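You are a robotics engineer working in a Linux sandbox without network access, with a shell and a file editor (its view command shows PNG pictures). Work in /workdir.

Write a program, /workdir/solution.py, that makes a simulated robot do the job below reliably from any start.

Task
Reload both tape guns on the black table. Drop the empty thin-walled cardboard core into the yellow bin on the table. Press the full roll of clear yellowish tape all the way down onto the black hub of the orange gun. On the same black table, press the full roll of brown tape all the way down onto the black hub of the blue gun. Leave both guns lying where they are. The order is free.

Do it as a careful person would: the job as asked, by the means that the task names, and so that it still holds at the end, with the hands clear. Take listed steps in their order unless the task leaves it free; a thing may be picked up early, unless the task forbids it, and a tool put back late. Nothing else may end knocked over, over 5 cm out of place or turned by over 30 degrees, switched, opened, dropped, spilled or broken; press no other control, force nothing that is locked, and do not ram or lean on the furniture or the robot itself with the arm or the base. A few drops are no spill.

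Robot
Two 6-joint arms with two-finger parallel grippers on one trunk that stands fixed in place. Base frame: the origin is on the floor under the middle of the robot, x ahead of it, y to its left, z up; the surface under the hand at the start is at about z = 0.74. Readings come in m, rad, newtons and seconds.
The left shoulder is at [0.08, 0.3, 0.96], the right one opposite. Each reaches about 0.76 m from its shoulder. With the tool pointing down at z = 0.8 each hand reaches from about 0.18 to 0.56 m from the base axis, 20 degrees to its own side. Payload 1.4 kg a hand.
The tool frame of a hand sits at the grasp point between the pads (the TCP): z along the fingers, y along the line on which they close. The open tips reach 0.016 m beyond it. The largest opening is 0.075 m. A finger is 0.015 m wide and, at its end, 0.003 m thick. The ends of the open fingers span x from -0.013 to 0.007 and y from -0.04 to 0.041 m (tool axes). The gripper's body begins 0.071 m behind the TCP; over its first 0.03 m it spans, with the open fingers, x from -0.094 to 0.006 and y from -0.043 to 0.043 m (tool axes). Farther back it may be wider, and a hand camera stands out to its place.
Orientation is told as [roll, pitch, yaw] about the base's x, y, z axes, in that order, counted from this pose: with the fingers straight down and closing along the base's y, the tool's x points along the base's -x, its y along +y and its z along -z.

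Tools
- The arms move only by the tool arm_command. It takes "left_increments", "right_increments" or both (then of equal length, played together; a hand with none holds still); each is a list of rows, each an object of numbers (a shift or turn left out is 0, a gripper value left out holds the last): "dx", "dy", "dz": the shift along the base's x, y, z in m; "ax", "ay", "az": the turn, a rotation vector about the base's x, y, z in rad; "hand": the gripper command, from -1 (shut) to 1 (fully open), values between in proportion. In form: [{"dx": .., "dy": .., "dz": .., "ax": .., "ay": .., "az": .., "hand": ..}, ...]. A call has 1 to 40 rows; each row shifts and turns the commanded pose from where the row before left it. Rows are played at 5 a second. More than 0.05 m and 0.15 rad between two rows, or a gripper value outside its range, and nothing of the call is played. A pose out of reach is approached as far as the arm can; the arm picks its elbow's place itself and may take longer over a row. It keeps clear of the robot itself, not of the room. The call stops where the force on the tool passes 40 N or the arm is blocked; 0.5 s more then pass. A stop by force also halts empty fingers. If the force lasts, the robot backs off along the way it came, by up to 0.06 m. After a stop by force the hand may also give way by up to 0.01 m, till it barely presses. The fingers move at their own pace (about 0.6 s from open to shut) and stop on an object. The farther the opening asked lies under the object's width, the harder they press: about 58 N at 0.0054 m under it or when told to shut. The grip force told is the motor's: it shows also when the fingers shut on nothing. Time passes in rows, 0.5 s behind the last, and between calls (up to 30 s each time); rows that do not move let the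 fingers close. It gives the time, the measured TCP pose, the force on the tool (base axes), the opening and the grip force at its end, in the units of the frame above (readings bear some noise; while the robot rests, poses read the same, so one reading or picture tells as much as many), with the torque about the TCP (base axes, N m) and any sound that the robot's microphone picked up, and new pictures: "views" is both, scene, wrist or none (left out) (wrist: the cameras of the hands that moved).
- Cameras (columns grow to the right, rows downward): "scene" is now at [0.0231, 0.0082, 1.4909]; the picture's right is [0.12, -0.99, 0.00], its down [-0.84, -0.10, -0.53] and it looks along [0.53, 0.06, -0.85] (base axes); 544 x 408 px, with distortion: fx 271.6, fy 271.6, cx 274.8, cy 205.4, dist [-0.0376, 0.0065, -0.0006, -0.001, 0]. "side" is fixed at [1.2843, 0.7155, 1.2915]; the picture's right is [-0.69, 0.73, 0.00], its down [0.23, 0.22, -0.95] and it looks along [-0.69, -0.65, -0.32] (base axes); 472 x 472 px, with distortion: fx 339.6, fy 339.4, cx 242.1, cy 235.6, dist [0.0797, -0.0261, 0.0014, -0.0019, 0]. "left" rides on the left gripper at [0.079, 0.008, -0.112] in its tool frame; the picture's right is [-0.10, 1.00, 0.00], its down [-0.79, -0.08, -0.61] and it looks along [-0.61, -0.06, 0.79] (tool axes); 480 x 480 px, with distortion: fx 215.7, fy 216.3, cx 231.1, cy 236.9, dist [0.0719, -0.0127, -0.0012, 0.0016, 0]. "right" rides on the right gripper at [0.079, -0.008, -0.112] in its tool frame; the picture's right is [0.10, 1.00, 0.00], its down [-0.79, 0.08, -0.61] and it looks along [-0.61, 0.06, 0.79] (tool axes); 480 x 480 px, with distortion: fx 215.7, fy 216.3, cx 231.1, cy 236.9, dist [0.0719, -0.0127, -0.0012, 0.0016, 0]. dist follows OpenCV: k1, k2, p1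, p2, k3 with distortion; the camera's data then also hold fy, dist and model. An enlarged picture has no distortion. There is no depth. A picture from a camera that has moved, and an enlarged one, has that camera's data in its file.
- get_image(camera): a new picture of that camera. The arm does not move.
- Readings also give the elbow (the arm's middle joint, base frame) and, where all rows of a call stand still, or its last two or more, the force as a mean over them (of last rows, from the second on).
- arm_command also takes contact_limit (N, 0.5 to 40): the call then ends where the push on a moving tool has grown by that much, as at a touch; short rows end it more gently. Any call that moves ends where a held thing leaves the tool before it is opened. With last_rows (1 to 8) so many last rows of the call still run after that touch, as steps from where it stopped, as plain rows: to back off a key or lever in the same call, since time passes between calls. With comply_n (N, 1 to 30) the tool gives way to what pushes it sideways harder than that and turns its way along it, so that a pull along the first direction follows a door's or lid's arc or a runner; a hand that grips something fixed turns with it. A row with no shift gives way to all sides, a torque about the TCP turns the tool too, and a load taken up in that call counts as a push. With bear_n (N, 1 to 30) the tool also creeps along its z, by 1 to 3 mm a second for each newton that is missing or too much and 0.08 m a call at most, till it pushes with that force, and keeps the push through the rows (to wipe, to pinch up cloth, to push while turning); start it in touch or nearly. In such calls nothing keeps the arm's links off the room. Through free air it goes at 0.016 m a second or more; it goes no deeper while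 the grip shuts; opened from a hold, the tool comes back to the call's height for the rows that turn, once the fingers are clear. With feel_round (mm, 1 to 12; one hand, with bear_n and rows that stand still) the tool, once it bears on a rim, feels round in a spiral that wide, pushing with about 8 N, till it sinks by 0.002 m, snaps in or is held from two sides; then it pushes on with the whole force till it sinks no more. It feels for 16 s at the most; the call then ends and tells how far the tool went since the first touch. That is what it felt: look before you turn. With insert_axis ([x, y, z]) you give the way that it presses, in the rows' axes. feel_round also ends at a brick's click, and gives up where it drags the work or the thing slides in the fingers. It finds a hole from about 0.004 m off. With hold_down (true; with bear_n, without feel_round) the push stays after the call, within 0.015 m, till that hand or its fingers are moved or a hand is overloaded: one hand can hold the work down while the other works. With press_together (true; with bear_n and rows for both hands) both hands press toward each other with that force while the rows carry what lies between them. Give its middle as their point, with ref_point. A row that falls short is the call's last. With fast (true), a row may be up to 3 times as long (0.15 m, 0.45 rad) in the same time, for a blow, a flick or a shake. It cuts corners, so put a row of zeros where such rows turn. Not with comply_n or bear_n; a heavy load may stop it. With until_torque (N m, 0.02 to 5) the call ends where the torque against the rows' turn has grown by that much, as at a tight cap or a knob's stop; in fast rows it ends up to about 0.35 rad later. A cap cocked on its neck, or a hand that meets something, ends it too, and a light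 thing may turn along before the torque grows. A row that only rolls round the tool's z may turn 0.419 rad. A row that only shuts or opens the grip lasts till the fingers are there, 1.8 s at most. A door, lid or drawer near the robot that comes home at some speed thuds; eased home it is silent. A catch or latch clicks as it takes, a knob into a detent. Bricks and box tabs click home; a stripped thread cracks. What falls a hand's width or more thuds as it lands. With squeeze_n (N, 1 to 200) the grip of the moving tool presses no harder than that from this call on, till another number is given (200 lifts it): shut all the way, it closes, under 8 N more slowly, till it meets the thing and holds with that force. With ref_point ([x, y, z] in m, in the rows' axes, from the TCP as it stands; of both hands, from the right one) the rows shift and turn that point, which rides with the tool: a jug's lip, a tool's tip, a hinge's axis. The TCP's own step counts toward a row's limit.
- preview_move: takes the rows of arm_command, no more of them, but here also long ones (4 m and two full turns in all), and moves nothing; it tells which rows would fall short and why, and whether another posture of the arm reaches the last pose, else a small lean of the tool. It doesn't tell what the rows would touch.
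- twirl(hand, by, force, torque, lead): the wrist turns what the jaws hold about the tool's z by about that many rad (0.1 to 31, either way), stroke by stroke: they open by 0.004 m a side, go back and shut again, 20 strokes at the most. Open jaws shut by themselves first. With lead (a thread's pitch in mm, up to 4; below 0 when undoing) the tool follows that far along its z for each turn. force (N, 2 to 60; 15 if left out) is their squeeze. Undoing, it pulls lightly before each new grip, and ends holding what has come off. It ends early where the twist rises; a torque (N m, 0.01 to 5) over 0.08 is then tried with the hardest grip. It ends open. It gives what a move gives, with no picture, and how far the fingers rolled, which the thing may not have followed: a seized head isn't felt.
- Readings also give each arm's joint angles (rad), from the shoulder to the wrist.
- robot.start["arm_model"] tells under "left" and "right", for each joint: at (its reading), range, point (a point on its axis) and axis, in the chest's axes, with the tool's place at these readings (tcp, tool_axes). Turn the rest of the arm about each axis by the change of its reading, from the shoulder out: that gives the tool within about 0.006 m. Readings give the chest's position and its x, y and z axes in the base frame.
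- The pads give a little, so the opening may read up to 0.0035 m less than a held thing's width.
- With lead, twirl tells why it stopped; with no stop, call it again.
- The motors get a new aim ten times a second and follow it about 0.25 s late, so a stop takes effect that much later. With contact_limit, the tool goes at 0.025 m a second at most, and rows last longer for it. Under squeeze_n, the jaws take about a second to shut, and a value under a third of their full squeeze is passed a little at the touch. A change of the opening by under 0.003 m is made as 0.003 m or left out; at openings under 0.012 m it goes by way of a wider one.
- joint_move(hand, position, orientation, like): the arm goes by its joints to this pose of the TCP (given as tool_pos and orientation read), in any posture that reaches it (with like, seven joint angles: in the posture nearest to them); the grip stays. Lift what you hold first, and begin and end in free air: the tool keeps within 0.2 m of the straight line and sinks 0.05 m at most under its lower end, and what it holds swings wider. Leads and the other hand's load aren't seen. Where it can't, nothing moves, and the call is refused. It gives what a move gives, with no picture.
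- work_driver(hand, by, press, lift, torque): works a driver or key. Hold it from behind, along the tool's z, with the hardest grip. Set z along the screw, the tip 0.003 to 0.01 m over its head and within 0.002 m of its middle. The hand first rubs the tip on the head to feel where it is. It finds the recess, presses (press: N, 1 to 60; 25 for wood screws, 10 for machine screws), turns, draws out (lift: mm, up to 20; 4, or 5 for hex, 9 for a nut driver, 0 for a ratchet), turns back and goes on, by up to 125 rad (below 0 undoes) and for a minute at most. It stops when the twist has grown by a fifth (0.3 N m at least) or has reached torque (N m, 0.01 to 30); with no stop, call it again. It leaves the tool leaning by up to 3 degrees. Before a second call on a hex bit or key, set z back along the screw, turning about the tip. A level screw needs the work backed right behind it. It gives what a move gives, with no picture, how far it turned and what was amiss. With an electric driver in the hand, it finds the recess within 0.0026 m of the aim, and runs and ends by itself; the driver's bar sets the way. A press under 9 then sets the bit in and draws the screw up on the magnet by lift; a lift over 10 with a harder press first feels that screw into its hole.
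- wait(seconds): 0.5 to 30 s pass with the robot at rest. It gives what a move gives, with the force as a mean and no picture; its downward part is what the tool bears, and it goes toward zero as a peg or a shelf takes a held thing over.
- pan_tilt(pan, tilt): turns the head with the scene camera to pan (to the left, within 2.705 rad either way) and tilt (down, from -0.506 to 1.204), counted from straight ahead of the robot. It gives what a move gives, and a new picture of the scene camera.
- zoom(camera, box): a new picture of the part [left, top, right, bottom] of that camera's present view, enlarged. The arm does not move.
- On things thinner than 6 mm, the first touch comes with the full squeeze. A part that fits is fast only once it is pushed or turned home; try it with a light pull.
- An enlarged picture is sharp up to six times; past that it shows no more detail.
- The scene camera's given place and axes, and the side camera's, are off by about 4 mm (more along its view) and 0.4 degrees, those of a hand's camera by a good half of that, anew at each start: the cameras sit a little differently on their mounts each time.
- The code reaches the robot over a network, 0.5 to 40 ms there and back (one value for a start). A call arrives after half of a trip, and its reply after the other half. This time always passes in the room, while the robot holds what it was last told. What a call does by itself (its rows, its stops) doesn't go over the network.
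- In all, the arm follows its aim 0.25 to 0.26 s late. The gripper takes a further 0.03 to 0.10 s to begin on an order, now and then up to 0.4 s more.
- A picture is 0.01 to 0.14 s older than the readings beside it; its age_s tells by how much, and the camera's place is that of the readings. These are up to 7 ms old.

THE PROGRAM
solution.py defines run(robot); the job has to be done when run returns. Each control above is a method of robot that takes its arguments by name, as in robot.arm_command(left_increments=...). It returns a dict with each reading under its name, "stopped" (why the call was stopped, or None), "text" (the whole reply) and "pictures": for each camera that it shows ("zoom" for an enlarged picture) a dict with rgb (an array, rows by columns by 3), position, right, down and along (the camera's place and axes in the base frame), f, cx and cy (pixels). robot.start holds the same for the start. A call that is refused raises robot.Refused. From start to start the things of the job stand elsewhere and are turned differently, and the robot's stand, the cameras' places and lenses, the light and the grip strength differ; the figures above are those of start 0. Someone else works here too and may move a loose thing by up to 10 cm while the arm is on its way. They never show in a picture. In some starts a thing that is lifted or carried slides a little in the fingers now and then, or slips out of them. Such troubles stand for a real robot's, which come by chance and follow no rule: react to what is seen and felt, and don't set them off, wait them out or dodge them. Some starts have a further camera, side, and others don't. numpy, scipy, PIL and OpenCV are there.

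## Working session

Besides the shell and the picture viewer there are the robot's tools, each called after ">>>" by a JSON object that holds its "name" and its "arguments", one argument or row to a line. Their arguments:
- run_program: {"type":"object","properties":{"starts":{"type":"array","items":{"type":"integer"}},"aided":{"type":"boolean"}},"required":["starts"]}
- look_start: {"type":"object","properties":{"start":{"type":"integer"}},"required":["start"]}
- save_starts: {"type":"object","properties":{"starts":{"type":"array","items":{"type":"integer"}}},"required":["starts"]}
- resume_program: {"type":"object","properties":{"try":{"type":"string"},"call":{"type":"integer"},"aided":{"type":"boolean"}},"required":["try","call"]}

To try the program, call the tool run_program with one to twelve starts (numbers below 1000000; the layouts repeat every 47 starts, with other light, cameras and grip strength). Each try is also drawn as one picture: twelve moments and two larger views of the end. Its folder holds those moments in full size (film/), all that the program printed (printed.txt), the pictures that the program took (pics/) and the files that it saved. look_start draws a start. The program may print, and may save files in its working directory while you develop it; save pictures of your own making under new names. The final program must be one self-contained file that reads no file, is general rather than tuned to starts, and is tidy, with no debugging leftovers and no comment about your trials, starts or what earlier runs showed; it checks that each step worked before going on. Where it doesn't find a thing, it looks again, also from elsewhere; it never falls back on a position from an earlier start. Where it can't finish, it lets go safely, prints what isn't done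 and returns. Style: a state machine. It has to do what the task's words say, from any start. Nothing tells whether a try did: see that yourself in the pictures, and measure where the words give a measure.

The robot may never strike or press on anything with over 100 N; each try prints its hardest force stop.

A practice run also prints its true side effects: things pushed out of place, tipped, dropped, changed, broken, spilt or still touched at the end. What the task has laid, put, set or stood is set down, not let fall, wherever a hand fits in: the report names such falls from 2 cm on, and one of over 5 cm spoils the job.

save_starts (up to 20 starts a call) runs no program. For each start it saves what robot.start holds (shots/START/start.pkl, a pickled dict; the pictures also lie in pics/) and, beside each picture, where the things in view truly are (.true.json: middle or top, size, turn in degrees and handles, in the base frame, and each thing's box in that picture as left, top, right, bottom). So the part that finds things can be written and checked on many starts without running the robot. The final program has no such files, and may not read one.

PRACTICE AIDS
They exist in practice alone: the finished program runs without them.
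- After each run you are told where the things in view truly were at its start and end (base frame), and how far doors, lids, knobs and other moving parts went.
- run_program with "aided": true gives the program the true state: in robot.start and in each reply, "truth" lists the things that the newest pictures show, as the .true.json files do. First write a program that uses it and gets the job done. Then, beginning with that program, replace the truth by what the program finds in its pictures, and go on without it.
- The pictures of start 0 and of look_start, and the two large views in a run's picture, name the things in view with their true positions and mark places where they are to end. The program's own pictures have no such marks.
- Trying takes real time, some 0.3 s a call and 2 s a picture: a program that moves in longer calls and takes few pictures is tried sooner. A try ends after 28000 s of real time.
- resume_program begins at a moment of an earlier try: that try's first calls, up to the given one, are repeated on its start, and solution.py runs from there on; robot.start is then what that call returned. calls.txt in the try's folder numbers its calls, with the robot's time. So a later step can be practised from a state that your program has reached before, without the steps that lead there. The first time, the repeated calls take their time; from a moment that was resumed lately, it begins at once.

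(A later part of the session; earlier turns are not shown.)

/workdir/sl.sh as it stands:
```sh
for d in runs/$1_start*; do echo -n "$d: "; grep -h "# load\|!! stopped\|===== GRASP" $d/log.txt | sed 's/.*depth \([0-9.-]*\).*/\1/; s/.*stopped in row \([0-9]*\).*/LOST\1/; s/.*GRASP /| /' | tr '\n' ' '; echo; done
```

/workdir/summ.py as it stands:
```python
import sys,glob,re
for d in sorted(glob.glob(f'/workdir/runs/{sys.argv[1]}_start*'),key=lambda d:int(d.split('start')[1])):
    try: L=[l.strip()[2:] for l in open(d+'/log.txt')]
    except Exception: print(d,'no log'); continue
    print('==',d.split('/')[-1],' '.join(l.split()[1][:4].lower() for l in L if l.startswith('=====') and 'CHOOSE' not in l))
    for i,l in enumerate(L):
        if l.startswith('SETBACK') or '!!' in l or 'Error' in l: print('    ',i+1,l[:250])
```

>>> {"name": "run_program", "arguments": {
  "starts": [9129,105,58,1001,108,61,0,6],
  "aided": true
}}

```text
start 9129: the program ran to its end; ended at 390 s after 368 calls; force stops 0; side effects: none; picture: runs/025_start9129/film.png
truly, at the start (base frame, m): empty tape core middle [0.34, -0.213, 0.776], turned -38.0 degrees; parts bin middle [0.558, -0.705, 0.802], turned -87.0 degrees; clear tape roll middle [0.243, -0.364, 0.776], turned 5.0 degrees; orange tape gun hub top [0.473, -0.23, 0.746], turned -135.0 degrees; brown tape stock roll middle [0.672, 0.178, 0.776], turned 43.0 degrees; blue tape gun hub top [0.693, -0.099, 0.747], turned -135.0 degrees; orange gun wiper middle [0.389, -0.313, 0.782], turned to 0.0 degrees (shut -20.0, open 50.0); orange gun brake knob middle [0.473, -0.23, 0.823], turned to 0.0 degrees (shut 0.0, open 180.0); orange gun roller middle [0.449, -0.344, 0.782], turned to -0.0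 degrees (shut 0.0, open 360.0); orange gun tape guide middle [0.481, -0.351, 0.786], turned to -0.2 degrees (shut 0.0, open 38.0); orange gun hub middle [0.472, -0.23, 0.777], turned to -0.0 degrees (shut 0.0, open 360.0); first clear tape length middle [0.298, -0.349, 0.776], turned to -0.0 degrees (shut 0.0, open 140.0); second clear tape length middle [0.288, -0.329, 0.776], turned to -0.0 degrees (shut 0.0, open 140.0); orange gun hub spring middle [0.507, -0.221, 0.778], slid to -0.0 (shut 0.0, open 0.004); orange tape gun middle [0.51, -0.32, 0.782], turned -135.0 degrees; blue gun wiper middle [0.608, -0.182, 0.782], turned to -0.0 degrees (shut -20.0, open 50.0)
truly, at the end (base frame, m): empty tape core middle [0.544, -0.712, 0.78], turned -80.0 degrees; parts bin middle [0.558, -0.705, 0.802], turned -87.0 degrees; clear tape roll middle [0.246, -0.259, 0.798], turned 112.0 degrees; orange tape gun hub top [0.475, -0.229, 0.747], turned -135.0 degrees; brown tape stock roll middle [0.685, -0.1, 0.782], turned 3.0 degrees; blue tape gun hub top [0.684, -0.1, 0.746], turned -132.0 degrees; first clear tape length middle [0.225, -0.205, 0.8], turned to -0.0 degrees (shut 0.0, open 140.0); second clear tape length middle [0.226, -0.208, 0.779], turned to -0.0 degrees (shut 0.0, open 140.0); orange gun wiper middle [0.39, -0.311, 0.782], turned to -0.1 degrees (shut -20.0, open 50.0)
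truly, parts that move: orange gun wiper turns from -20 (shut) to 50 (open) degrees: 0 at the start, -0.1 to 0 on the way, -0.1 at the end; orange gun brake knob turns from 0 (shut) to 180 (open) degrees: 0 at the start, 0 to 0 on the way, 0 at the end; orange gun roller turns from 0 (shut) to 360 (open) degrees: -0 at the start, -0 to -0 on the way, -0 at the end; orange gun tape guide turns from 0 (shut) to 38 (open) degrees: -0.2 at the start, -0.2 to -0.2 on the way, -0.2 at the end; orange gun hub turns from 0 (shut) to 360 (open) degrees: -0 at the start, -0 to -0 on the way, 0 at the end; first clear tape length turns from 0 (shut) to 140 (open) degrees: -0 at the start, -0.1 to -0 on the way, -0 at the end; second clear tape length turns from 0 (shut) to 140 (open) degrees: -0 at the start, -0 to -0 on the way, -0 at the end; orange gun hub spring slides from 0 (shut) to 4 (open) mm: -0 at the start, -0 to -0 on the way, -0 at the end
Not done: the clear roll is not pressed home on the orange gun.

start 105: the program ran to its end; ended at 312 s after 222 calls; force stops 0; side effects: none; picture: runs/025_start105/film.png
truly, at the start (base frame, m): empty tape core middle [0.34, -0.213, 0.776], turned -38.0 degrees; parts bin middle [0.558, -0.705, 0.802], turned -87.0 degrees; clear tape roll middle [0.243, -0.364, 0.776], turned 5.0 degrees; orange tape gun hub top [0.473, -0.23, 0.746], turned -135.0 degrees; brown tape stock roll middle [0.672, 0.178, 0.776], turned 43.0 degrees; blue tape gun hub top [0.693, -0.099, 0.747], turned -135.0 degrees; orange gun wiper middle [0.389, -0.313, 0.782], turned to 0.0 degrees (shut -20.0, open 50.0); orange gun brake knob middle [0.473, -0.23, 0.823], turned to 0.0 degrees (shut 0.0, open 180.0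); orange gun roller middle [0.449, -0.344, 0.782], turned to -0.0 degrees (shut 0.0, open 360.0); orange gun tape guide middle [0.481, -0.351, 0.786], turned to -0.2 degrees (shut 0.0, open 38.0); orange gun hub middle [0.472, -0.23, 0.777], turned to -0.0 degrees (shut 0.0, open 360.0); first clear tape length middle [0.298, -0.349, 0.776], turned to -0.0 degrees (shut 0.0, open 140.0); second clear tape length middle [0.288, -0.329, 0.776], turned to -0.0 degrees (shut 0.0, open 140.0); orange gun hub spring middle [0.507, -0.221, 0.778], slid to -0.0 (shut 0.0, open 0.004); orange tape gun middle [0.51, -0.32, 0.782], turned -135.0 degrees; blue gun wiper middle [0.608, -0.182, 0.782], turned to -0.0 degrees (shut -20.0, open 50.0)
truly, at the end (base frame, m): empty tape core middle [0.549, -0.715, 0.78], turned -95.0 degrees; parts bin middle [0.558, -0.705, 0.802], turned -87.0 degrees; clear tape roll middle [0.47, -0.234, 0.782], turned 31.0 degrees; orange tape gun hub top [0.469, -0.234, 0.746], turned -132.0 degrees; brown tape stock roll middle [0.689, -0.099, 0.782], turned 23.0 degrees; blue tape gun hub top [0.688, -0.1, 0.746], turned -133.0 degrees; orange gun wiper middle [0.389, -0.321, 0.782], turned to 0.0 degrees (shut -20.0, open 50.0)
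truly, parts that move: orange gun wiper turns from -20 (shut) to 50 (open) degrees: 0 at the start, 0 to 0 on the way, 0 at the end; orange gun brake knob turns from 0 (shut) to 180 (open) degrees: 0 at the start, 0 to 0 on the way, 0 at the end; orange gun roller turns from 0 (shut) to 360 (open) degrees: -0 at the start, -0 to -0 on the way, -0 at the end; orange gun tape guide turns from 0 (shut) to 38 (open) degrees: -0.2 at the start, -0.2 to -0.2 on the way, -0.2 at the end; orange gun hub turns from 0 (shut) to 360 (open) degrees: -0 at the start, -4.2 to -0 on the way, -4.2 at the end; first clear tape length turns from 0 (shut) to 140 (open) degrees: -0 at the start, -0.1 to -0 on the way, -0 at the end; second clear tape length turns from 0 (shut) to 140 (open) degrees: -0 at the start, -0 to -0 on the way, 0 at the end; orange gun hub spring slides from 0 (shut) to 4 (open) mm: -0 at the start, -0 to 2.5 on the way, 2 at the end

start 58: the program ran to its end; ended at 328 s after 256 calls; force stops 0; side effects: none; picture: runs/025_start58/film.png
truly, at the start (base frame, m): empty tape core middle [0.34, -0.213, 0.776], turned -38.0 degrees; parts bin middle [0.558, -0.705, 0.802], turned -87.0 degrees; clear tape roll middle [0.243, -0.364, 0.776], turned 5.0 degrees; orange tape gun hub top [0.473, -0.23, 0.746], turned -135.0 degrees; brown tape stock roll middle [0.672, 0.178, 0.776], turned 43.0 degrees; blue tape gun hub top [0.693, -0.099, 0.747], turned -135.0 degrees; orange gun wiper middle [0.389, -0.313, 0.782], turned to 0.0 degrees (shut -20.0, open 50.0); orange gun brake knob middle [0.473, -0.23, 0.823], turned to 0.0 degrees (shut 0.0, open 180.0); orange gun roller middle [0.449, -0.344, 0.782], turned to -0.0 degrees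 (shut 0.0, open 360.0); orange gun tape guide middle [0.481, -0.351, 0.786], turned to -0.2 degrees (shut 0.0, open 38.0); orange gun hub middle [0.472, -0.23, 0.777], turned to -0.0 degrees (shut 0.0, open 360.0); first clear tape length middle [0.298, -0.349, 0.776], turned to -0.0 degrees (shut 0.0, open 140.0); second clear tape length middle [0.288, -0.329, 0.776], turned to -0.0 degrees (shut 0.0, open 140.0); orange gun hub spring middle [0.507, -0.221, 0.778], slid to -0.0 (shut 0.0, open 0.004); orange tape gun middle [0.51, -0.32, 0.782], turned -135.0 degrees; blue gun wiper middle [0.608, -0.182, 0.782], turned to -0.0 degrees (shut -20.0, open 50.0)
truly, at the end (base frame, m): empty tape core middle [0.548, -0.718, 0.78], turned -152.0 degrees; parts bin middle [0.558, -0.705, 0.802], turned -87.0 degrees; clear tape roll middle [0.471, -0.234, 0.782], turned 34.0 degrees; orange tape gun hub top [0.471, -0.234, 0.746], turned -133.0 degrees; brown tape stock roll middle [0.647, -0.093, 0.822], turned 66.0 degrees; blue tape gun hub top [0.65, -0.099, 0.746], turned -121.0 degrees; orange gun wiper middle [0.389, -0.319, 0.782], turned to 0.0 degrees (shut -20.0, open 50.0)
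truly, parts that move: orange gun wiper turns from -20 (shut) to 50 (open) degrees: 0 at the start, 0 to 0 on the way, 0 at the end; orange gun brake knob turns from 0 (shut) to 180 (open) degrees: 0 at the start, 0 to 0 on the way, 0 at the end; orange gun roller turns from 0 (shut) to 360 (open) degrees: -0 at the start, -0 to -0 on the way, -0 at the end; orange gun tape guide turns from 0 (shut) to 38 (open) degrees: -0.2 at the start, -0.2 to -0.2 on the way, -0.2 at the end; orange gun hub turns from 0 (shut) to 360 (open) degrees: -0 at the start, -1.2 to 0.1 on the way, -1.1 at the end; first clear tape length turns from 0 (shut) to 140 (open) degrees: -0 at the start, -0 to -0 on the way, -0 at the end; second clear tape length turns from 0 (shut) to 140 (open) degrees: -0 at the start, -0 to -0 on the way, -0 at the end; orange gun hub spring slides from 0 (shut) to 4 (open) mm: -0 at the start, -0 to 2.3 on the way, 2 at the end
Not done: the brown roll is not pressed home on the blue gun.

start 1001: the program ran to its end; ended at 383 s after 289 calls; force stops 0; side effects: none; picture: runs/025_start1001/film.png
truly, at the start (base frame, m): empty tape core middle [0.223, -0.12, 0.776], turned 60.0 degrees; parts bin middle [0.588, -0.674, 0.802], turned -68.0 degrees; clear tape roll middle [0.234, -0.517, 0.776], turned 79.0 degrees; brown tape stock roll middle [0.639, 0.024, 0.776], turned -10.0 degrees; blue tape gun hub top [0.693, -0.099, 0.747], turned -135.0 degrees; orange gun wiper middle [0.389, -0.313, 0.782], turned to 0.0 degrees (shut -20.0, open 50.0); orange gun brake knob middle [0.473, -0.23, 0.823], turned to 0.0 degrees (shut 0.0, open 180.0); orange gun roller middle [0.449, -0.344, 0.782], turned to -0.0 degrees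 (shut 0.0, open 360.0); orange gun tape guide middle [0.481, -0.351, 0.786], turned to -0.2 degrees (shut 0.0, open 38.0); orange gun hub middle [0.472, -0.23, 0.777], turned to -0.0 degrees (shut 0.0, open 360.0); orange gun hub spring middle [0.507, -0.221, 0.778], slid to -0.0 (shut 0.0, open 0.004); orange tape gun middle [0.51, -0.32, 0.782], turned -135.0 degrees; blue gun wiper middle [0.608, -0.182, 0.782], turned to -0.0 degrees (shut -20.0, open 50.0); blue gun roller middle [0.669, -0.214, 0.782], turned to 1.9 degrees (shut 0.0, open 360.0); blue gun tape guide middle [0.701, -0.22, 0.786], turned to -0.2 degrees (shut 0.0, open 38.0); blue gun brake knob middle [0.693, -0.099, 0.823], turned to 0.0 degrees (shut 0.0, open 180.0)
truly, at the end (base frame, m): empty tape core middle [0.577, -0.693, 0.78], turned -45.0 degrees; parts bin middle [0.588, -0.674, 0.802], turned -69.0 degrees; clear tape roll middle [0.469, -0.234, 0.782], turned 105.0 degrees; brown tape stock roll middle [0.7, -0.1, 0.782], turned -5.0 degrees; blue tape gun hub top [0.699, -0.1, 0.746], turned -139.0 degrees; orange gun wiper middle [0.388, -0.321, 0.782], turned to 0.0 degrees (shut -20.0, open 50.0)
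truly, parts that move: orange gun wiper turns from -20 (shut) to 50 (open) degrees: 0 at the start, 0 to 0 on the way, 0 at the end; orange gun brake knob turns from 0 (shut) to 180 (open) degrees: 0 at the start, 0 to 0 on the way, 0 at the end; orange gun roller turns from 0 (shut) to 360 (open) degrees: -0 at the start, -0 to -0 on the way, -0 at the end; orange gun tape guide turns from 0 (shut) to 38 (open) degrees: -0.2 at the start, -0.2 to -0.2 on the way, -0.2 at the end; orange gun hub turns from 0 (shut) to 360 (open) degrees: -0 at the start, -3.2 to 1.6 on the way, -3.2 at the end; orange gun hub spring slides from 0 (shut) to 4 (open) mm: -0 at the start, -0 to 1.8 on the way, 1.6 at the end; blue gun wiper turns from -20 (shut) to 50 (open) degrees: -0 at the start, -0 to -0 on the way, -0 at the end; blue gun roller turns from 0 (shut) to 360 (open) degrees: 1.9 at the start, 1.6 to 1.9 on the way, 1.6 at the end

start 108: the program ran to its end; ended at 224 s after 169 calls; force stops 0; side effects: none; picture: runs/025_start108/film.png
truly, at the start (base frame, m): empty tape core middle [0.223, -0.12, 0.776], turned 60.0 degrees; parts bin middle [0.588, -0.674, 0.802], turned -68.0 degrees; clear tape roll middle [0.234, -0.517, 0.776], turned 79.0 degrees; orange tape gun hub top [0.473, -0.23, 0.746], turned -135.0 degrees; brown tape stock roll middle [0.639, 0.024, 0.776], turned -10.0 degrees; blue tape gun hub top [0.693, -0.099, 0.747], turned -135.0 degrees; orange gun wiper middle [0.389, -0.313, 0.782], turned to 0.0 degrees (shut -20.0, open 50.0); orange gun brake knob middle [0.473, -0.23, 0.823], turned to 0.0 degrees (shut 0.0, open 180.0); orange gun roller middle [0.449, -0.344, 0.782], turned to -0.0 degrees (shut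 0.0, open 360.0); orange gun tape guide middle [0.481, -0.351, 0.786], turned to -0.2 degrees (shut 0.0, open 38.0); orange gun hub middle [0.472, -0.23, 0.777], turned to -0.0 degrees (shut 0.0, open 360.0); orange gun hub spring middle [0.507, -0.221, 0.778], slid to -0.0 (shut 0.0, open 0.004); orange tape gun middle [0.51, -0.32, 0.782], turned -135.0 degrees; blue gun wiper middle [0.608, -0.182, 0.782], turned to -0.0 degrees (shut -20.0, open 50.0); blue gun roller middle [0.669, -0.214, 0.782], turned to 1.9 degrees (shut 0.0, open 360.0); blue gun tape guide middle [0.701, -0.22, 0.786], turned to -0.2 degrees (shut 0.0, open 38.0)
truly, at the end (base frame, m): empty tape core middle [0.573, -0.693, 0.78], turned -56.0 degrees; parts bin middle [0.588, -0.674, 0.802], turned -68.0 degrees; clear tape roll middle [0.471, -0.233, 0.782], turned 118.0 degrees; brown tape stock roll middle [0.684, -0.1, 0.782], turned 9.0 degrees; orange gun wiper middle [0.388, -0.318, 0.782], turned to 0.0 degrees (shut -20.0, open 50.0)
truly, parts that move: orange gun wiper turns from -20 (shut) to 50 (open) degrees: 0 at the start, 0 to 0 on the way, 0 at the end; orange gun brake knob turns from 0 (shut) to 180 (open) degrees: 0 at the start, 0 to 0 on the way, 0 at the end; orange gun roller turns from 0 (shut) to 360 (open) degrees: -0 at the start, -0 to -0 on the way, -0 at the end; orange gun tape guide turns from 0 (shut) to 38 (open) degrees: -0.2 at the start, -0.2 to -0.2 on the way, -0.2 at the end; orange gun hub turns from 0 (shut) to 360 (open) degrees: -0 at the start, -4.2 to -0 on the way, -4.2 at the end; orange gun hub spring slides from 0 (shut) to 4 (open) mm: -0 at the start, -0 to 2 on the way, 1.6 at the end; blue gun wiper turns from -20 (shut)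 to 50 (open) degrees: -0 at the start, -0 to -0 on the way, -0 at the end; blue gun roller turns from 0 (shut) to 360 (open) degrees: 1.9 at the start, 1.8 to 1.9 on the way, 1.8 at the end

start 61: the program ran to its end; ended at 270 s after 196 calls; force stops 0; side effects: none; picture: runs/025_start61/film.png
truly, at the start (base frame, m): empty tape core middle [0.223, -0.12, 0.776], turned 60.0 degrees; parts bin middle [0.588, -0.674, 0.802], turned -68.0 degrees; clear tape roll middle [0.234, -0.517, 0.776], turned 79.0 degrees; orange tape gun hub top [0.473, -0.23, 0.746], turned -135.0 degrees; brown tape stock roll middle [0.639, 0.024, 0.776], turned -10.0 degrees; blue tape gun hub top [0.693, -0.099, 0.747], turned -135.0 degrees; orange gun wiper middle [0.389, -0.313, 0.782], turned to 0.0 degrees (shut -20.0, open 50.0); orange gun brake knob middle [0.473, -0.23, 0.823], turned to 0.0 degrees (shut 0.0, open 180.0); orange gun roller middle [0.449, -0.344, 0.782], turned to -0.0 degrees (shut 0.0, open 360.0); orange gun tape guide middle [0.481, -0.351, 0.786], turned to -0.2 degrees (shut 0.0, open 38.0); orange gun hub middle [0.472, -0.23, 0.777], turned to -0.0 degrees (shut 0.0, open 360.0); orange gun hub spring middle [0.507, -0.221, 0.778], slid to -0.0 (shut 0.0, open 0.004); orange tape gun middle [0.51, -0.32, 0.782], turned -135.0 degrees; blue gun wiper middle [0.608, -0.182, 0.782], turned to -0.0 degrees (shut -20.0, open 50.0); blue gun roller middle [0.669, -0.214, 0.782], turned to 1.9 degrees (shut 0.0, open 360.0); blue gun tape guide middle [0.701, -0.22, 0.786], turned to -0.2 degrees (shut 0.0, open 38.0)
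truly, at the end (base frame, m): empty tape core middle [0.582, -0.7, 0.78], turned -43.0 degrees; parts bin middle [0.588, -0.674, 0.802], turned -68.0 degrees; clear tape roll middle [0.472, -0.232, 0.782], turned 115.0 degrees; orange tape gun hub top [0.471, -0.232, 0.746], turned -134.0 degrees; brown tape stock roll middle [0.693, -0.098, 0.782], turned -2.0 degrees; blue tape gun hub top [0.692, -0.098, 0.746], turned -135.0 degrees; orange gun wiper middle [0.389, -0.317, 0.782], turned to 0.0 degrees (shut -20.0, open 50.0)
truly, parts that move: orange gun wiper turns from -20 (shut) to 50 (open) degrees: 0 at the start, 0 to 0 on the way, 0 at the end; orange gun brake knob turns from 0 (shut) to 180 (open) degrees: 0 at the start, 0 to 0 on the way, 0 at the end; orange gun roller turns from 0 (shut) to 360 (open) degrees: -0 at the start, -0 to -0 on the way, -0 at the end; orange gun tape guide turns from 0 (shut) to 38 (open) degrees: -0.2 at the start, -0.2 to -0.2 on the way, -0.2 at the end; orange gun hub turns from 0 (shut) to 360 (open) degrees: -0 at the start, -6.8 to -0 on the way, -6.8 at the end; orange gun hub spring slides from 0 (shut) to 4 (open) mm: -0 at the start, -0 to 2.1 on the way, 1.6 at the end; blue gun wiper turns from -20 (shut) to 50 (open) degrees: -0 at the start, -0 to -0 on the way, -0 at the end; blue gun roller turns from 0 (shut) to 360 (open) degrees: 1.9 at the start, 1.8 to 1.9 on the way, 1.8 at the end

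start 0: the program ran to its end; ended at 210 s after 177 calls; force stops 0; side effects: none; picture: runs/025_start0/film.png
truly, at the start (base frame, m): empty tape core middle [0.326, -0.071, 0.776], turned 119.0 degrees; parts bin middle [0.828, -0.247, 0.802], turned 33.0 degrees; clear tape roll middle [0.357, -0.237, 0.776], turned -28.0 degrees; orange tape gun hub top [0.447, 0.022, 0.746], turned -90.0 degrees; brown tape stock roll middle [0.294, 0.394, 0.776], turned 152.0 degrees; blue tape gun hub top [0.51, 0.27, 0.747], turned -90.0 degrees; blue gun brake knob middle [0.51, 0.27, 0.823], turned to 0.0 degrees (shut 0.0, open 180.0); blue gun hub middle [0.51, 0.27, 0.777], turned to -0.1 degrees (shut 0.0, open 360.0); blue gun hub spring middle [0.528, 0.301, 0.778], slid to -0.0 (shut 0.0, open 0.004); blue gun wiper middle [0.509, 0.152, 0.782], turned to -0.0 degrees (shut -20.0, open 50.0); orange gun wiper middle [0.446, -0.096, 0.782], turned to 0.0 degrees (shut -20.0, open 50.0); blue gun roller middle [0.574, 0.172, 0.782], turned to 1.9 degrees (shut 0.0, open 360.0); blue gun tape guide middle [0.601, 0.19, 0.786], turned to -0.2 degrees (shut 0.0, open 38.0); blue tape gun middle [0.6, 0.232, 0.782], turned -90.0 degrees; orange gun roller middle [0.511, -0.076, 0.782], turned to -0.0 degrees (shut 0.0, open 360.0); orange gun hub spring middle [0.465, 0.053, 0.778], slid to -0.0 (shut 0.0, open 0.004)
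truly, at the end (base frame, m): empty tape core middle [0.87, -0.263, 0.78], turned 120.0 degrees; parts bin middle [0.828, -0.247, 0.802], turned 33.0 degrees; clear tape roll middle [0.443, 0.023, 0.782], turned 16.0 degrees; orange tape gun hub top [0.443, 0.023, 0.746], turned -90.0 degrees; brown tape stock roll middle [0.51, 0.266, 0.782], turned 82.0 degrees; blue tape gun hub top [0.51, 0.265, 0.746], turned -88.0 degrees
truly, parts that move: blue gun brake knob turns from 0 (shut) to 180 (open) degrees: 0 at the start, 0 to 0 on the way, 0 at the end; blue gun hub turns from 0 (shut) to 360 (open) degrees: -0.1 at the start, -0.1 to 4.8 on the way, 4.7 at the end; blue gun hub spring slides from 0 (shut) to 4 (open) mm: -0 at the start, -0 to 2 on the way, 1.2 at the end; blue gun wiper turns from -20 (shut) to 50 (open) degrees: -0 at the start, -0 to -0 on the way, 0 at the end; orange gun wiper turns from -20 (shut) to 50 (open) degrees: 0 at the start, 0 to 0 on the way, -0 at the end; blue gun roller turns from 0 (shut) to 360 (open) degrees: 1.9 at the start, 1.8 to 1.9 on the way, 1.8 at the end; blue gun tape guide turns from 0 (shut) to 38 (open) degrees: -0.2 at the start, -0.2 to -0.2 on the way, -0.2 at the end; orange gun roller turns from 0 (shut) to 360 (open) degrees: -0 at the start, -0 to -0 on the way, -0 at the end

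start 6: the program ran to its end; ended at 212 s after 173 calls; force stops 0; side effects: none; picture: runs/025_start6/film.png
truly, at the start (base frame, m): empty tape core middle [0.368, -0.288, 0.776], turned -113.0 degrees; parts bin middle [0.769, -0.384, 0.802], turned 102.0 degrees; clear tape roll middle [0.524, -0.491, 0.776], turned 168.0 degrees; orange tape gun hub top [0.497, -0.128, 0.746], turned -90.0 degrees; brown tape stock roll middle [0.338, 0.238, 0.776], turned -115.0 degrees; blue tape gun hub top [0.56, 0.12, 0.747], turned -90.0 degrees; orange gun wiper middle [0.496, -0.246, 0.782], turned to 0.0 degrees (shut -20.0, open 50.0); orange gun roller middle [0.561, -0.226, 0.782], turned to -0.0 degrees (shut 0.0, open 360.0); orange gun brake knob middle [0.497, -0.128, 0.823], turned to 0.0 degrees (shut 0.0, open 180.0); orange gun hub middle [0.497, -0.129, 0.777], turned to -0.0 degrees (shut 0.0, open 360.0); first clear tape length middle [0.467, -0.489, 0.776], turned to -0.0 degrees (shut 0.0, open 140.0); orange gun tape guide middle [0.588, -0.208, 0.786], turned to -0.2 degrees (shut 0.0, open 38.0); second clear tape length middle [0.47, -0.511, 0.776], turned to -0.0 degrees (shut 0.0, open 140.0); blue gun brake knob middle [0.56, 0.12, 0.823], turned to 0.0 degrees (shut 0.0, open 180.0); orange gun hub spring middle [0.515, -0.097, 0.778], slid to -0.0 (shut 0.0, open 0.004); blue gun hub spring middle [0.578, 0.151, 0.778], slid to -0.0 (shut 0.0, open 0.004)
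truly, at the end (base frame, m): empty tape core middle [0.763, -0.384, 0.78], turned -124.0 degrees; parts bin middle [0.769, -0.384, 0.802], turned 102.0 degrees; clear tape roll middle [0.498, -0.125, 0.782], turned 173.0 degrees; orange tape gun hub top [0.498, -0.126, 0.746], turned -91.0 degrees; brown tape stock roll middle [0.559, 0.116, 0.782], turned -97.0 degrees
truly, parts that move: orange gun wiper turns from -20 (shut) to 50 (open) degrees: 0 at the start, 0 to 0 on the way, 0 at the end; orange gun roller turns from 0 (shut) to 360 (open) degrees: -0 at the start, -0 to -0 on the way, -0 at the end; orange gun brake knob turns from 0 (shut) to 180 (open) degrees: 0 at the start, 0 to 0 on the way, 0 at the end; orange gun hub turns from 0 (shut) to 360 (open) degrees: -0 at the start, -5.7 to 2.8 on the way, -5.6 at the end; first clear tape length turns from 0 (shut) to 140 (open) degrees: -0 at the start, -0.1 to -0 on the way, 0 at the end; orange gun tape guide turns from 0 (shut) to 38 (open) degrees: -0.2 at the start, -0.2 to -0.2 on the way, -0.2 at the end; second clear tape length turns from 0 (shut) to 140 (open) degrees: -0 at the start, -0.1 to -0 on the way, 0 at the end; blue gun brake knob turns from 0 (shut) to 180 (open) degrees: 0 at the start, 0 to 0 on the way, 0 at the end
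```

```bash
cd /workdir; python3 summ.py 025; sh sl.sh 025
```

```text
== 025_start0 surv appr gras drop surv appr gras alig moun surv pres surv appr gras alig moun surv pres surv
== 025_start6 surv appr gras drop surv appr gras alig moun surv pres surv appr gras alig moun surv pres surv
== 025_start58 surv appr gras drop surv appr gras alig moun surv pres surv appr gras stan surv appr gras alig moun reco stan surv appr gras alig reco surv
     347 SETBACK the roll jams on top of the hub
     440 221 arm_command r n4 t297.6 pos[0.6871, -0.1357, 0.923] gap 0.0000 F[-1.1, 0.5, -2.0] !! stopped in row 4 (right hand): the held thing left the tool; the commanded pose is now the measured one []
     442 SETBACK the right arm stopped: stopped in row 4 (right hand): the held thing left the tool; the commanded pose is now the measured one
== 025_start61 surv appr gras drop surv appr gras alig moun surv pres surv appr gras reco surv appr gras alig moun surv pres surv
     227 116 arm_command r n5 t164.1 pos[0.6391, -0.0207, 0.8734] gap 0.0000 F[0.0, -0.3, 0.0] !! stopped in row 5 (right hand): the held thing left the tool; the commanded pose is now the measured one []
     229 SETBACK the right arm stopped: stopped in row 5 (right hand): the held thing left the tool; the commanded pose is now the measured one
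== 025_start105 surv appr reco surv appr gras drop surv appr gras alig moun surv pres surv appr gras stan surv appr gras alig moun surv pres surv
     29 SETBACK the core tube isn't where it was
== 025_start108 surv appr gras drop surv appr gras alig moun surv pres surv appr gras alig moun surv pres surv
== 025_start1001 surv appr gras drop surv appr gras alig moun surv pres surv appr gras alig moun reco stan surv appr gras alig moun reco stan surv appr gras alig moun surv pres surv
     277 SETBACK the roll jams on top of the hub
     405 SETBACK the roll jams on top of the hub
== 025_start9129 surv appr reco surv appr gras drop surv appr gras alig reco surv appr gras stan surv appr gras alig moun surv pres reco surv pres surv
     29 SETBACK the core tube isn't where it was
     147 73 arm_command r n18 t105.7 pos[0.3682, -0.298, 0.981] gap 0.0000 F[-0.5, -0.4, 0.8] !! stopped in row 9 (right hand): the held thing left the tool; the commanded pose is now the measured one []
     149 SETBACK the right arm stopped: stopped in row 9 (right hand): the held thing left the tool; the commanded pose is now the measured one
     449 272 arm_command r n3 t303.7 pos[0.6666, -0.0989, 0.8344] gap 0.0745 F[1.5, 1.6, 1.5] !! stopped in row 3 (right hand): the arm was blocked (hand on something outside); the commanded pose is now the measured one []
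     450 SETBACK the right arm stopped: stopped in row 3 (right hand): the arm was blocked (hand on something outside); the commanded pose is now the measured one
runs/025_start0: | core 23.495 23.908 | clear 27.212 27.243 | brown 23.84 24.27 
runs/025_start1001: | core 19.182 20.09 | clear 23.709 23.934 | brown | brown | brown 
runs/025_start105: | core 22.818 23.207 | clear 26.002 26.312 | brown | brown 
runs/025_start108: | core 19.721 19.912 | clear 23.932 23.743 | brown 
runs/025_start58: | core 20.494 20.876 | clear 23.762 21.456 | brown | brown | brown LOST4 
runs/025_start6: | core 21.879 | clear 25.067 25.074 | brown 25.655 24.873 
runs/025_start61: | core 22.063 21.303 | clear 24.621 24.738 | brown LOST5 | brown 
runs/025_start9129: | core 18.749 18.621 | clear 25.241 LOST9 | brown | brown LOST3 
```

View /workdir/runs/025_start58/film.png

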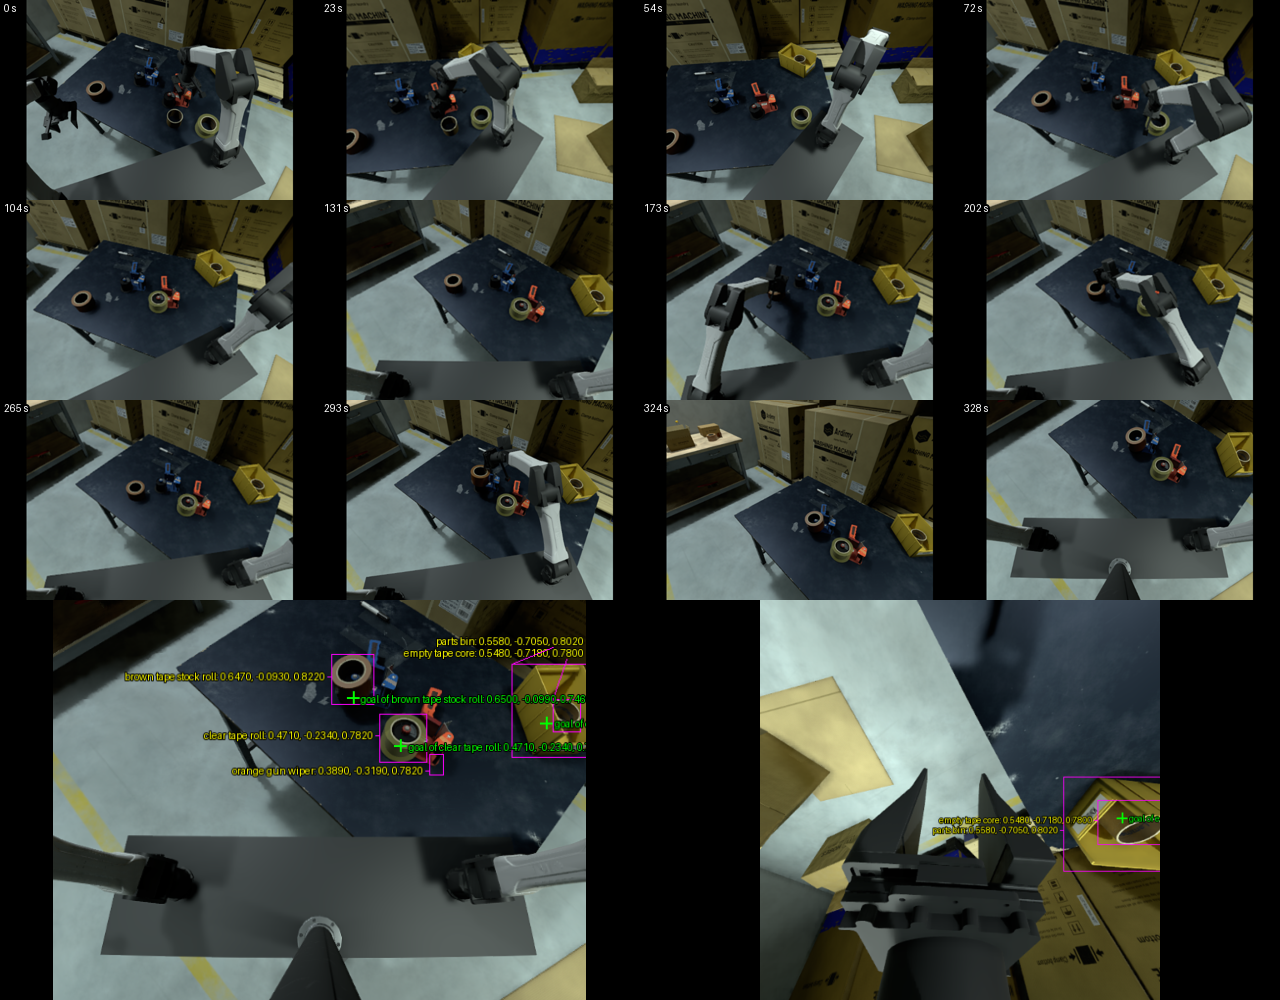

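```bash
cd /workdir; sed -n 268,470p runs/025_start58/log.txt | cut -c7-200 | grep -v "zoom scene\|cpu"
```

```text
# 137 arm_command l n35 t186.6 pos[0.0924, 0.5598, 0.973] gap 0.0438 F[1.4, 1.3, 0.4]
# 138 pan_tilt {'pan': 0.0, 'tilt': 0.95}
# world {'brown': ([629.2, 63.6, 812.2], np.float64(0.1)), 'core': ([550.5, -714.9, 816.7], np.float64(0.2)), 'clear': ([474.7, -231.0, 819.0], np.float64(0.1))} {'orange': [475.0, -231.5], 'blu
# ===== CHOOSE brown
# 144 pan_tilt {'pan': -0.13788906003373985, 'tilt': 0.95}
# errand brown right pitch 60 side 1 yaw 30 cost 4.53 hub None
# ===== APPROACH brown
# way 95.901 low 0.0 z 0.977 0.977 0.978 0.978 0.888
# 146 arm_command r n37 t200.2 pos[0.6492, 0.0235, 0.8976] gap 0.0440 F[-5.3, -3.1, 2.2]
# 147 get_image right
# bias [-3.1  0.3 -6.7] [-1.1  0.2  0. ] 0.592
# 148 arm_command r n6 t202.3 pos[0.6471, 0.0223, 0.8467] gap 0.0440 F[0.5, -0.5, 2.0]
# 149 get_image right
# bias [-0.6  0.8  0.7] [-0.8  0.1  0. ] 0.621
# 150 arm_command r n5 t204.2 pos[0.6463, 0.0224, 0.808] gap 0.0440 F[-0.5, -0.6, 2.2]
# miss [-0.8  0.5 -0.8] [ -1.7  -1.4 -10.5 -14.9   1.1   3.8]
# ===== GRASP brown
# 151 arm_command r n4 t205.8 pos[0.6466, 0.0229, 0.8085] gap 0.0214 F[-0.5, -0.8, 2.5]
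#    TRUE brown [0.623, 0.061, 0.776] t0 yNone
# 152 arm_command r n2 t206.7 pos[0.6466, 0.0226, 0.809] gap 0.0214 F[3.3, 1.3, -1.2]
# 153 arm_command r n3 t207.8 pos[0.642, 0.0203, 0.8113] gap 0.0214 F[3.5, 1.3, -4.4]
#    TRUE brown [0.618, 0.058, 0.778] t2 yNone
# 154 arm_command r n5 t209.4 pos[0.6308, 0.0119, 0.8194] gap 0.0214 F[1.6, 1.6, -8.1]
#    TRUE brown [0.602, 0.049, 0.783] t7 yNone
# ===== ALIGN brown
# way 86.675 low 0.0 z 0.904 0.994 0.998 0.998 0.953
# 155 arm_command r n17 t213.5 pos[0.6976, -0.1474, 0.9093] gap 0.0210 F[8.4, 2.4, -4.1]
#    TRUE brown [0.679, -0.103, 0.874] t4 yNone
# 156 get_image scene
# new paint blue 0 264
# align [-17.9  -3.9  97.9] [ 4.1 -0. ] 0.821
# 158 arm_command r n3 t214.9 pos[0.7121, -0.1426, 0.9395] gap 0.0210 F[-9.4, -2.2, -5.6]
#    TRUE brown [0.696, -0.1, 0.904] t1 yNone
# align [  1.4  -1.  128.7] [-0.1 -0.4] 0.79
# 160 arm_command r n3 t216.3 pos[0.7089, -0.1427, 0.9199] gap 0.0210 F[6.1, 0.9, -1.9]
#    TRUE brown [0.693, -0.101, 0.884] t1 yNone
# align [ -2.6  -1.5 108.7] [ 0.5 -0.2] 0.808
# 162 arm_command r n3 t217.6 pos[0.7114, -0.1399, 0.9152] gap 0.0210 F[0.9, -1.0, -1.3]
#    TRUE brown [0.696, -0.098, 0.879] t0 yNone
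# align [  1.3   0.8 103.7] [-0.5  0.1] 0.794
# 164 arm_command r n3 t218.9 pos[0.7089, -0.141, 0.8922] gap 0.0210 F[-12.8, -2.6, -2.5]
#    TRUE brown [0.693, -0.098, 0.857] t0 yNone
#    TRUE brown [0.693, -0.099, 0.857] t0 yNone
# align [-0.6  0.4 80.9] [-0.2  0.2] 0.816
# ===== MOUNT brown
# 166 arm_command r n3 t220.2 pos[0.7098, -0.141, 0.8845] gap 0.0210 F[-2.9, -0.5, -1.0]
#    TRUE brown [0.694, -0.098, 0.849] t0 yNone
# 167 arm_command r n3 t221.3 pos[0.7091, -0.1417, 0.8757] gap 0.0210 F[2.1, -0.1, -0.4]
#    TRUE brown [0.693, -0.098, 0.84] t0 yNone
# 168 arm_command r n3 t222.5 pos[0.7107, -0.14, 0.8729] gap 0.0210 F[1.0, 0.8, -0.7]
#    TRUE brown [0.696, -0.098, 0.837] t1 yNone | Bhub [0.695, -0.098, 0.746] tNone y-136.0
# 169 arm_command r n3 t223.6 pos[0.7111, -0.1395, 0.8724] gap 0.0210 F[-0.6, -0.5, 1.8]
#    TRUE brown [0.696, -0.097, 0.837] t1 yNone | Bhub [0.696, -0.097, 0.746] tNone y-136.0
# 170 arm_command r n3 t224.8 pos[0.7124, -0.1394, 0.8715] gap 0.0210 F[-0.4, -0.3, 2.2]
#    TRUE brown [0.698, -0.097, 0.837] t2 yNone | Bhub [0.698, -0.096, 0.746] tNone y-138.0
# 171 arm_command r n3 t225.9 pos[0.7127, -0.139, 0.8711] gap 0.0210 F[-7.7, -2.4, 2.2]
#    TRUE brown [0.699, -0.096, 0.837] t2 yNone
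# 172 arm_command r n3 t227.1 pos[0.7132, -0.1401, 0.8702] gap 0.0210 F[-0.2, 0.2, 4.3]
#    TRUE Bhub [0.699, -0.096, 0.746] tNone y-138.0
# 173 arm_command r n3 t228.2 pos[0.7129, -0.1391, 0.8697] gap 0.0210 F[-3.4, -0.4, 4.5]
# 174 arm_command r n3 t229.4 pos[0.7129, -0.1397, 0.8689] gap 0.0210 F[-6.6, -1.5, 4.7]
#    TRUE Bhub [0.699, -0.095, 0.746] tNone y-138.0
# mount left 44.573
# SETBACK the roll jams on top of the hub
# PRINT Setback in MOUNT: the roll jams on top of the hub.
# ===== RECOVER brown
# 175 arm_command r n2 t230.3 pos[0.7124, -0.1396, 0.8688] gap 0.0210 F[-5.1, -1.4, 1.3]
#    TRUE brown [0.699, -0.096, 0.836] t1 yNone | Bhub [0.699, -0.096, 0.746] tNone y-138.0
# 176 arm_command r n3 t231.5 pos[0.6965, -0.1456, 0.8541] gap 0.0210 F[-13.8, -2.6, -2.8]
#    TRUE brown [0.679, -0.103, 0.819] t5 yNone | Bhub [0.676, -0.104, 0.746] tNone y-128.0
# 177 arm_command r n6 t233.2 pos[0.6979, -0.1464, 0.8701] gap 0.0210 F[-4.6, -2.0, -7.3]
#    TRUE brown [0.679, -0.106, 0.833] t6 yNone | Bhub [0.669, -0.104, 0.76] tNone y-125.0
# ===== STAND brown
# way 62.765 low 0.0 z 0.929 0.974 0.978 0.978 0.858
# 178 arm_command r n17 t237.4 pos[0.6342, 0.015, 0.832] gap 0.0210 F[-0.1, 0.5, -1.1]
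#    TRUE brown [0.608, 0.056, 0.796] t3 yNone | Bhub [0.651, -0.101, 0.746] tNone y-121.0
# 179 arm_command r n4 t238.8 pos[0.6465, 0.0207, 0.8467] gap 0.0210 F[-2.6, -1.3, -3.8]
#    TRUE brown [0.622, 0.064, 0.811] t2 yNone
# 180 arm_command r n4 t240.1 pos[0.6486, 0.0218, 0.8421] gap 0.0210 F[-1.5, -0.6, -1.2]
#    TRUE brown [0.625, 0.065, 0.807] t3 yNone
# 181 arm_command r n3 t241.3 pos[0.6477, 0.0212, 0.8349] gap 0.0210 F[0.0, 0.0, -1.8]
#    TRUE brown [0.624, 0.064, 0.799] t2 yNone
# 182 arm_command r n3 t242.4 pos[0.6458, 0.02, 0.8244] gap 0.0210 F[0.5, 0.8, -2.1]
#    TRUE brown [0.622, 0.063, 0.789] t2 yNone
# 183 arm_command r n3 t243.6 pos[0.6462, 0.0199, 0.8135] gap 0.0210 F[-0.7, -0.7, -1.4]
#    TRUE brown [0.622, 0.062, 0.778] t2 yNone
# 184 arm_command r n3 t244.7 pos[0.6496, 0.0224, 0.8134] gap 0.0210 F[-6.2, -4.0, 1.1]
#    TRUE brown [0.627, 0.065, 0.779] t3 yNone
# 185 arm_command r n3 t245.9 pos[0.6513, 0.0231, 0.8139] gap 0.0210 F[-1.8, -0.6, 1.0]
#    TRUE brown [0.629, 0.066, 0.78] t4 yNone
# 186 arm_command r n3 t247.0 pos[0.6508, 0.0236, 0.8135] gap 0.0210 F[1.5, 0.7, 2.5]
# 187 arm_command r n3 t248.2 pos[0.6507, 0.023, 0.8128] gap 0.0210 F[-4.0, -1.3, 2.5]
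# 188 arm_command r n3 t249.3 pos[0.6505, 0.0233, 0.8127] gap 0.0210 F[0.9, 0.0, 1.1]
# 189 arm_command r n3 t250.5 pos[0.6502, 0.0246, 0.8119] gap 0.0210 F[-0.1, -0.6, 3.4]
#    TRUE brown [0.629, 0.067, 0.779] t3 yNone
# 190 arm_command r n3 t251.6 pos[0.6501, 0.0252, 0.813] gap 0.0210 F[-1.0, 0.0, -0.7]
#    TRUE brown [0.629, 0.066, 0.779] t3 yNone
# 191 arm_command r n4 t253.6 pos[0.6504, 0.0244, 0.8129] gap 0.0440 F[0.3, -0.1, -0.5]
#    TRUE brown [0.626, 0.064, 0.776] t0 yNone
# 192 arm_command r n2 t254.6 pos[0.6475, 0.0238, 0.8099] gap 0.0440 F[0.4, -0.6, -1.4]
# 193 arm_command r n3 t255.7 pos[0.6498, 0.0247, 0.8319] gap 0.0440 F[4.2, 1.7, -2.9]
# 194 arm_command r n4 t257.1 pos[0.6504, 0.0254, 0.8727] gap 0.0440 F[-5.3, -4.2, -2.2]
# ===== SURVEY brown
# way 96.079 low 0.0 z 0.886 0.976 0.976 0.975 0.975
# 195 arm_command r n39 t265.4 pos[0.0917, -0.558, 0.9747] gap 0.0440 F[1.2, -2.2, 1.2]
# 196 pan_tilt {'pan': 0.0, 'tilt': 0.95}
# world {'brown': ([631.5, 66.2, 811.4], np.float64(0.0)), 'core': ([550.4, -715.0, 816.7], np.float64(0.3)), 'clear': ([474.6, -231.0, 819.4], np.float64(0.1))} {'orange': [475.0, -231.5], 'blu
# ===== CHOOSE brown
# 203 pan_tilt {'pan': -0.14881551792707717, 'tilt': 0.95}
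# errand brown right pitch 60 side 1 yaw 30 cost 4.382 hub None
# ===== APPROACH brown
# way 95.853 low 0.0 z 0.975 0.975 0.977 0.977 0.887
# 205 arm_command r n39 t279.7 pos[0.6514, 0.0261, 0.8996] gap 0.0440 F[-1.1, -0.5, 2.1]
# 206 get_image right
# bias [-3.4  0.  -5.7] [-1.   0.2 -0. ] 0.578
# 207 arm_command r n6 t281.9 pos[0.6478, 0.0244, 0.8443] gap 0.0440 F[-3.1, -1.1, 1.5]
# 208 get_image right
# bias [-0.3  0.6  0.1] [-0.8  0.2 -0. ] 0.603
# 209 arm_command r n5 t283.9 pos[0.649, 0.0255, 0.8079] gap 0.0440 F[-0.6, -1.4, 1.2]
# miss [-1.2 -0.6 -1.1] [ -1.   -2.4 -10.8 -11.1   8.3   9.7]
# ===== GRASP brown
# 210 arm_command r n4 t285.4 pos[0.6496, 0.0254, 0.8083] gap 0.0214 F[-1.2, -0.9, 2.9]
# 211 arm_command r n2 t286.4 pos[0.6498, 0.0251, 0.8087] gap 0.0214 F[0.2, -0.4, -1.1]
# 212 arm_command r n3 t287.5 pos[0.6456, 0.0224, 0.8116] gap 0.0214 F[2.8, 1.9, -4.0]
#    TRUE brown [0.621, 0.061, 0.778] t2 yNone
# 213 arm_command r n5 t289.1 pos[0.6331, 0.0148, 0.8194] gap 0.0214 F[-0.3, -1.3, -5.6]
#    TRUE brown [0.606, 0.051, 0.784] t7 yNone
# ===== ALIGN brown
# way 84.814 low 0.0 z 0.873 0.993 0.998 0.998 0.953
# 214 arm_command r n16 t293.0 pos[0.6724, -0.142, 0.9158] gap 0.0194 F[6.2, 0.4, -3.4]
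#    TRUE brown [0.642, -0.103, 0.875] t2 yNone
# 215 get_image scene
# new paint blue 0 294
# align [-11.9  -2.   99. ] [ 1.9 -0.4] 0.826
# 217 arm_command r n4 t294.6 pos[0.6826, -0.1389, 0.9479] gap 0.0194 F[-3.9, -0.4, -4.3]
#    TRUE brown [0.654, -0.102, 0.906] t1 yNone
# align [  2.2  -0.6 130.1] [-1.1 -0.4] 0.804
# 219 arm_command r n3 t296.0 pos[0.682, -0.1382, 0.9381] gap 0.0194 F[-0.6, 0.3, -1.7]
#    TRUE brown [0.653, -0.101, 0.897] t1 yNone
# align [  1.6  -0.1 120.2] [-0.6 -0.2] 0.83
# 221 arm_command r n4 t297.6 pos[0.6871, -0.1357, 0.923] gap 0.0000 F[-1.1, 0.5, -2.0] !! stopped in row 4 (right hand): the held thing left the tool; the commanded pose is now the measured one
#    TRUE brown [0.647, -0.093, 0.822] t13 yNone | Bhub [0.65, -0.099, 0.746] tNone y-121.0
# SETBACK the right arm stopped: stopped in row 4 (right hand): the held thing left the tool; the commanded pose is now the measured one
# PRINT Setback in ALIGN: the right arm stopped: stopped in row 4 (right hand): the held thing left the tool; the commanded pose is now the measured one.
# ===== RECOVER brown
# 222 arm_command r n2 t298.6 pos[0.6865, -0.137, 0.9219] gap 0.0000 F[-0.5, 0.1, -0.2]
# 223 arm_command r n4 t300.3 pos[0.6868, -0.1362, 0.9233] gap 0.0435 F[-2.6, 0.0, 0.0]
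# 224 arm_command r n2 t301.3 pos[0.6859, -0.1366, 0.9273] gap 0.0435 F[0.3, -0.5, -1.0]
# 225 arm_command r n3 t302.4 pos[0.6866, -0.1364, 0.9368] gap 0.0435 F[1.3, 0.2, -1.7]
# 226 arm_command r n5 t304.0 pos[0.6876, -0.1365, 0.9898] gap 0.0435 F[-3.4, -0.3, -1.9]
# ===== SURVEY brown
# way 106.507 low 0.0 z 0.996 0.996 0.996 0.99 0.975
# 227 arm_command r n31 t310.8 pos[0.0924, -0.5584, 0.9737] gap 0.0435 F[2.0, -1.6, 0.8]
# 228 pan_tilt {'pan': 0.0, 'tilt': 0.95}
# 239 pan_tilt {'pan': 0.6, 'tilt': 0.95}
```

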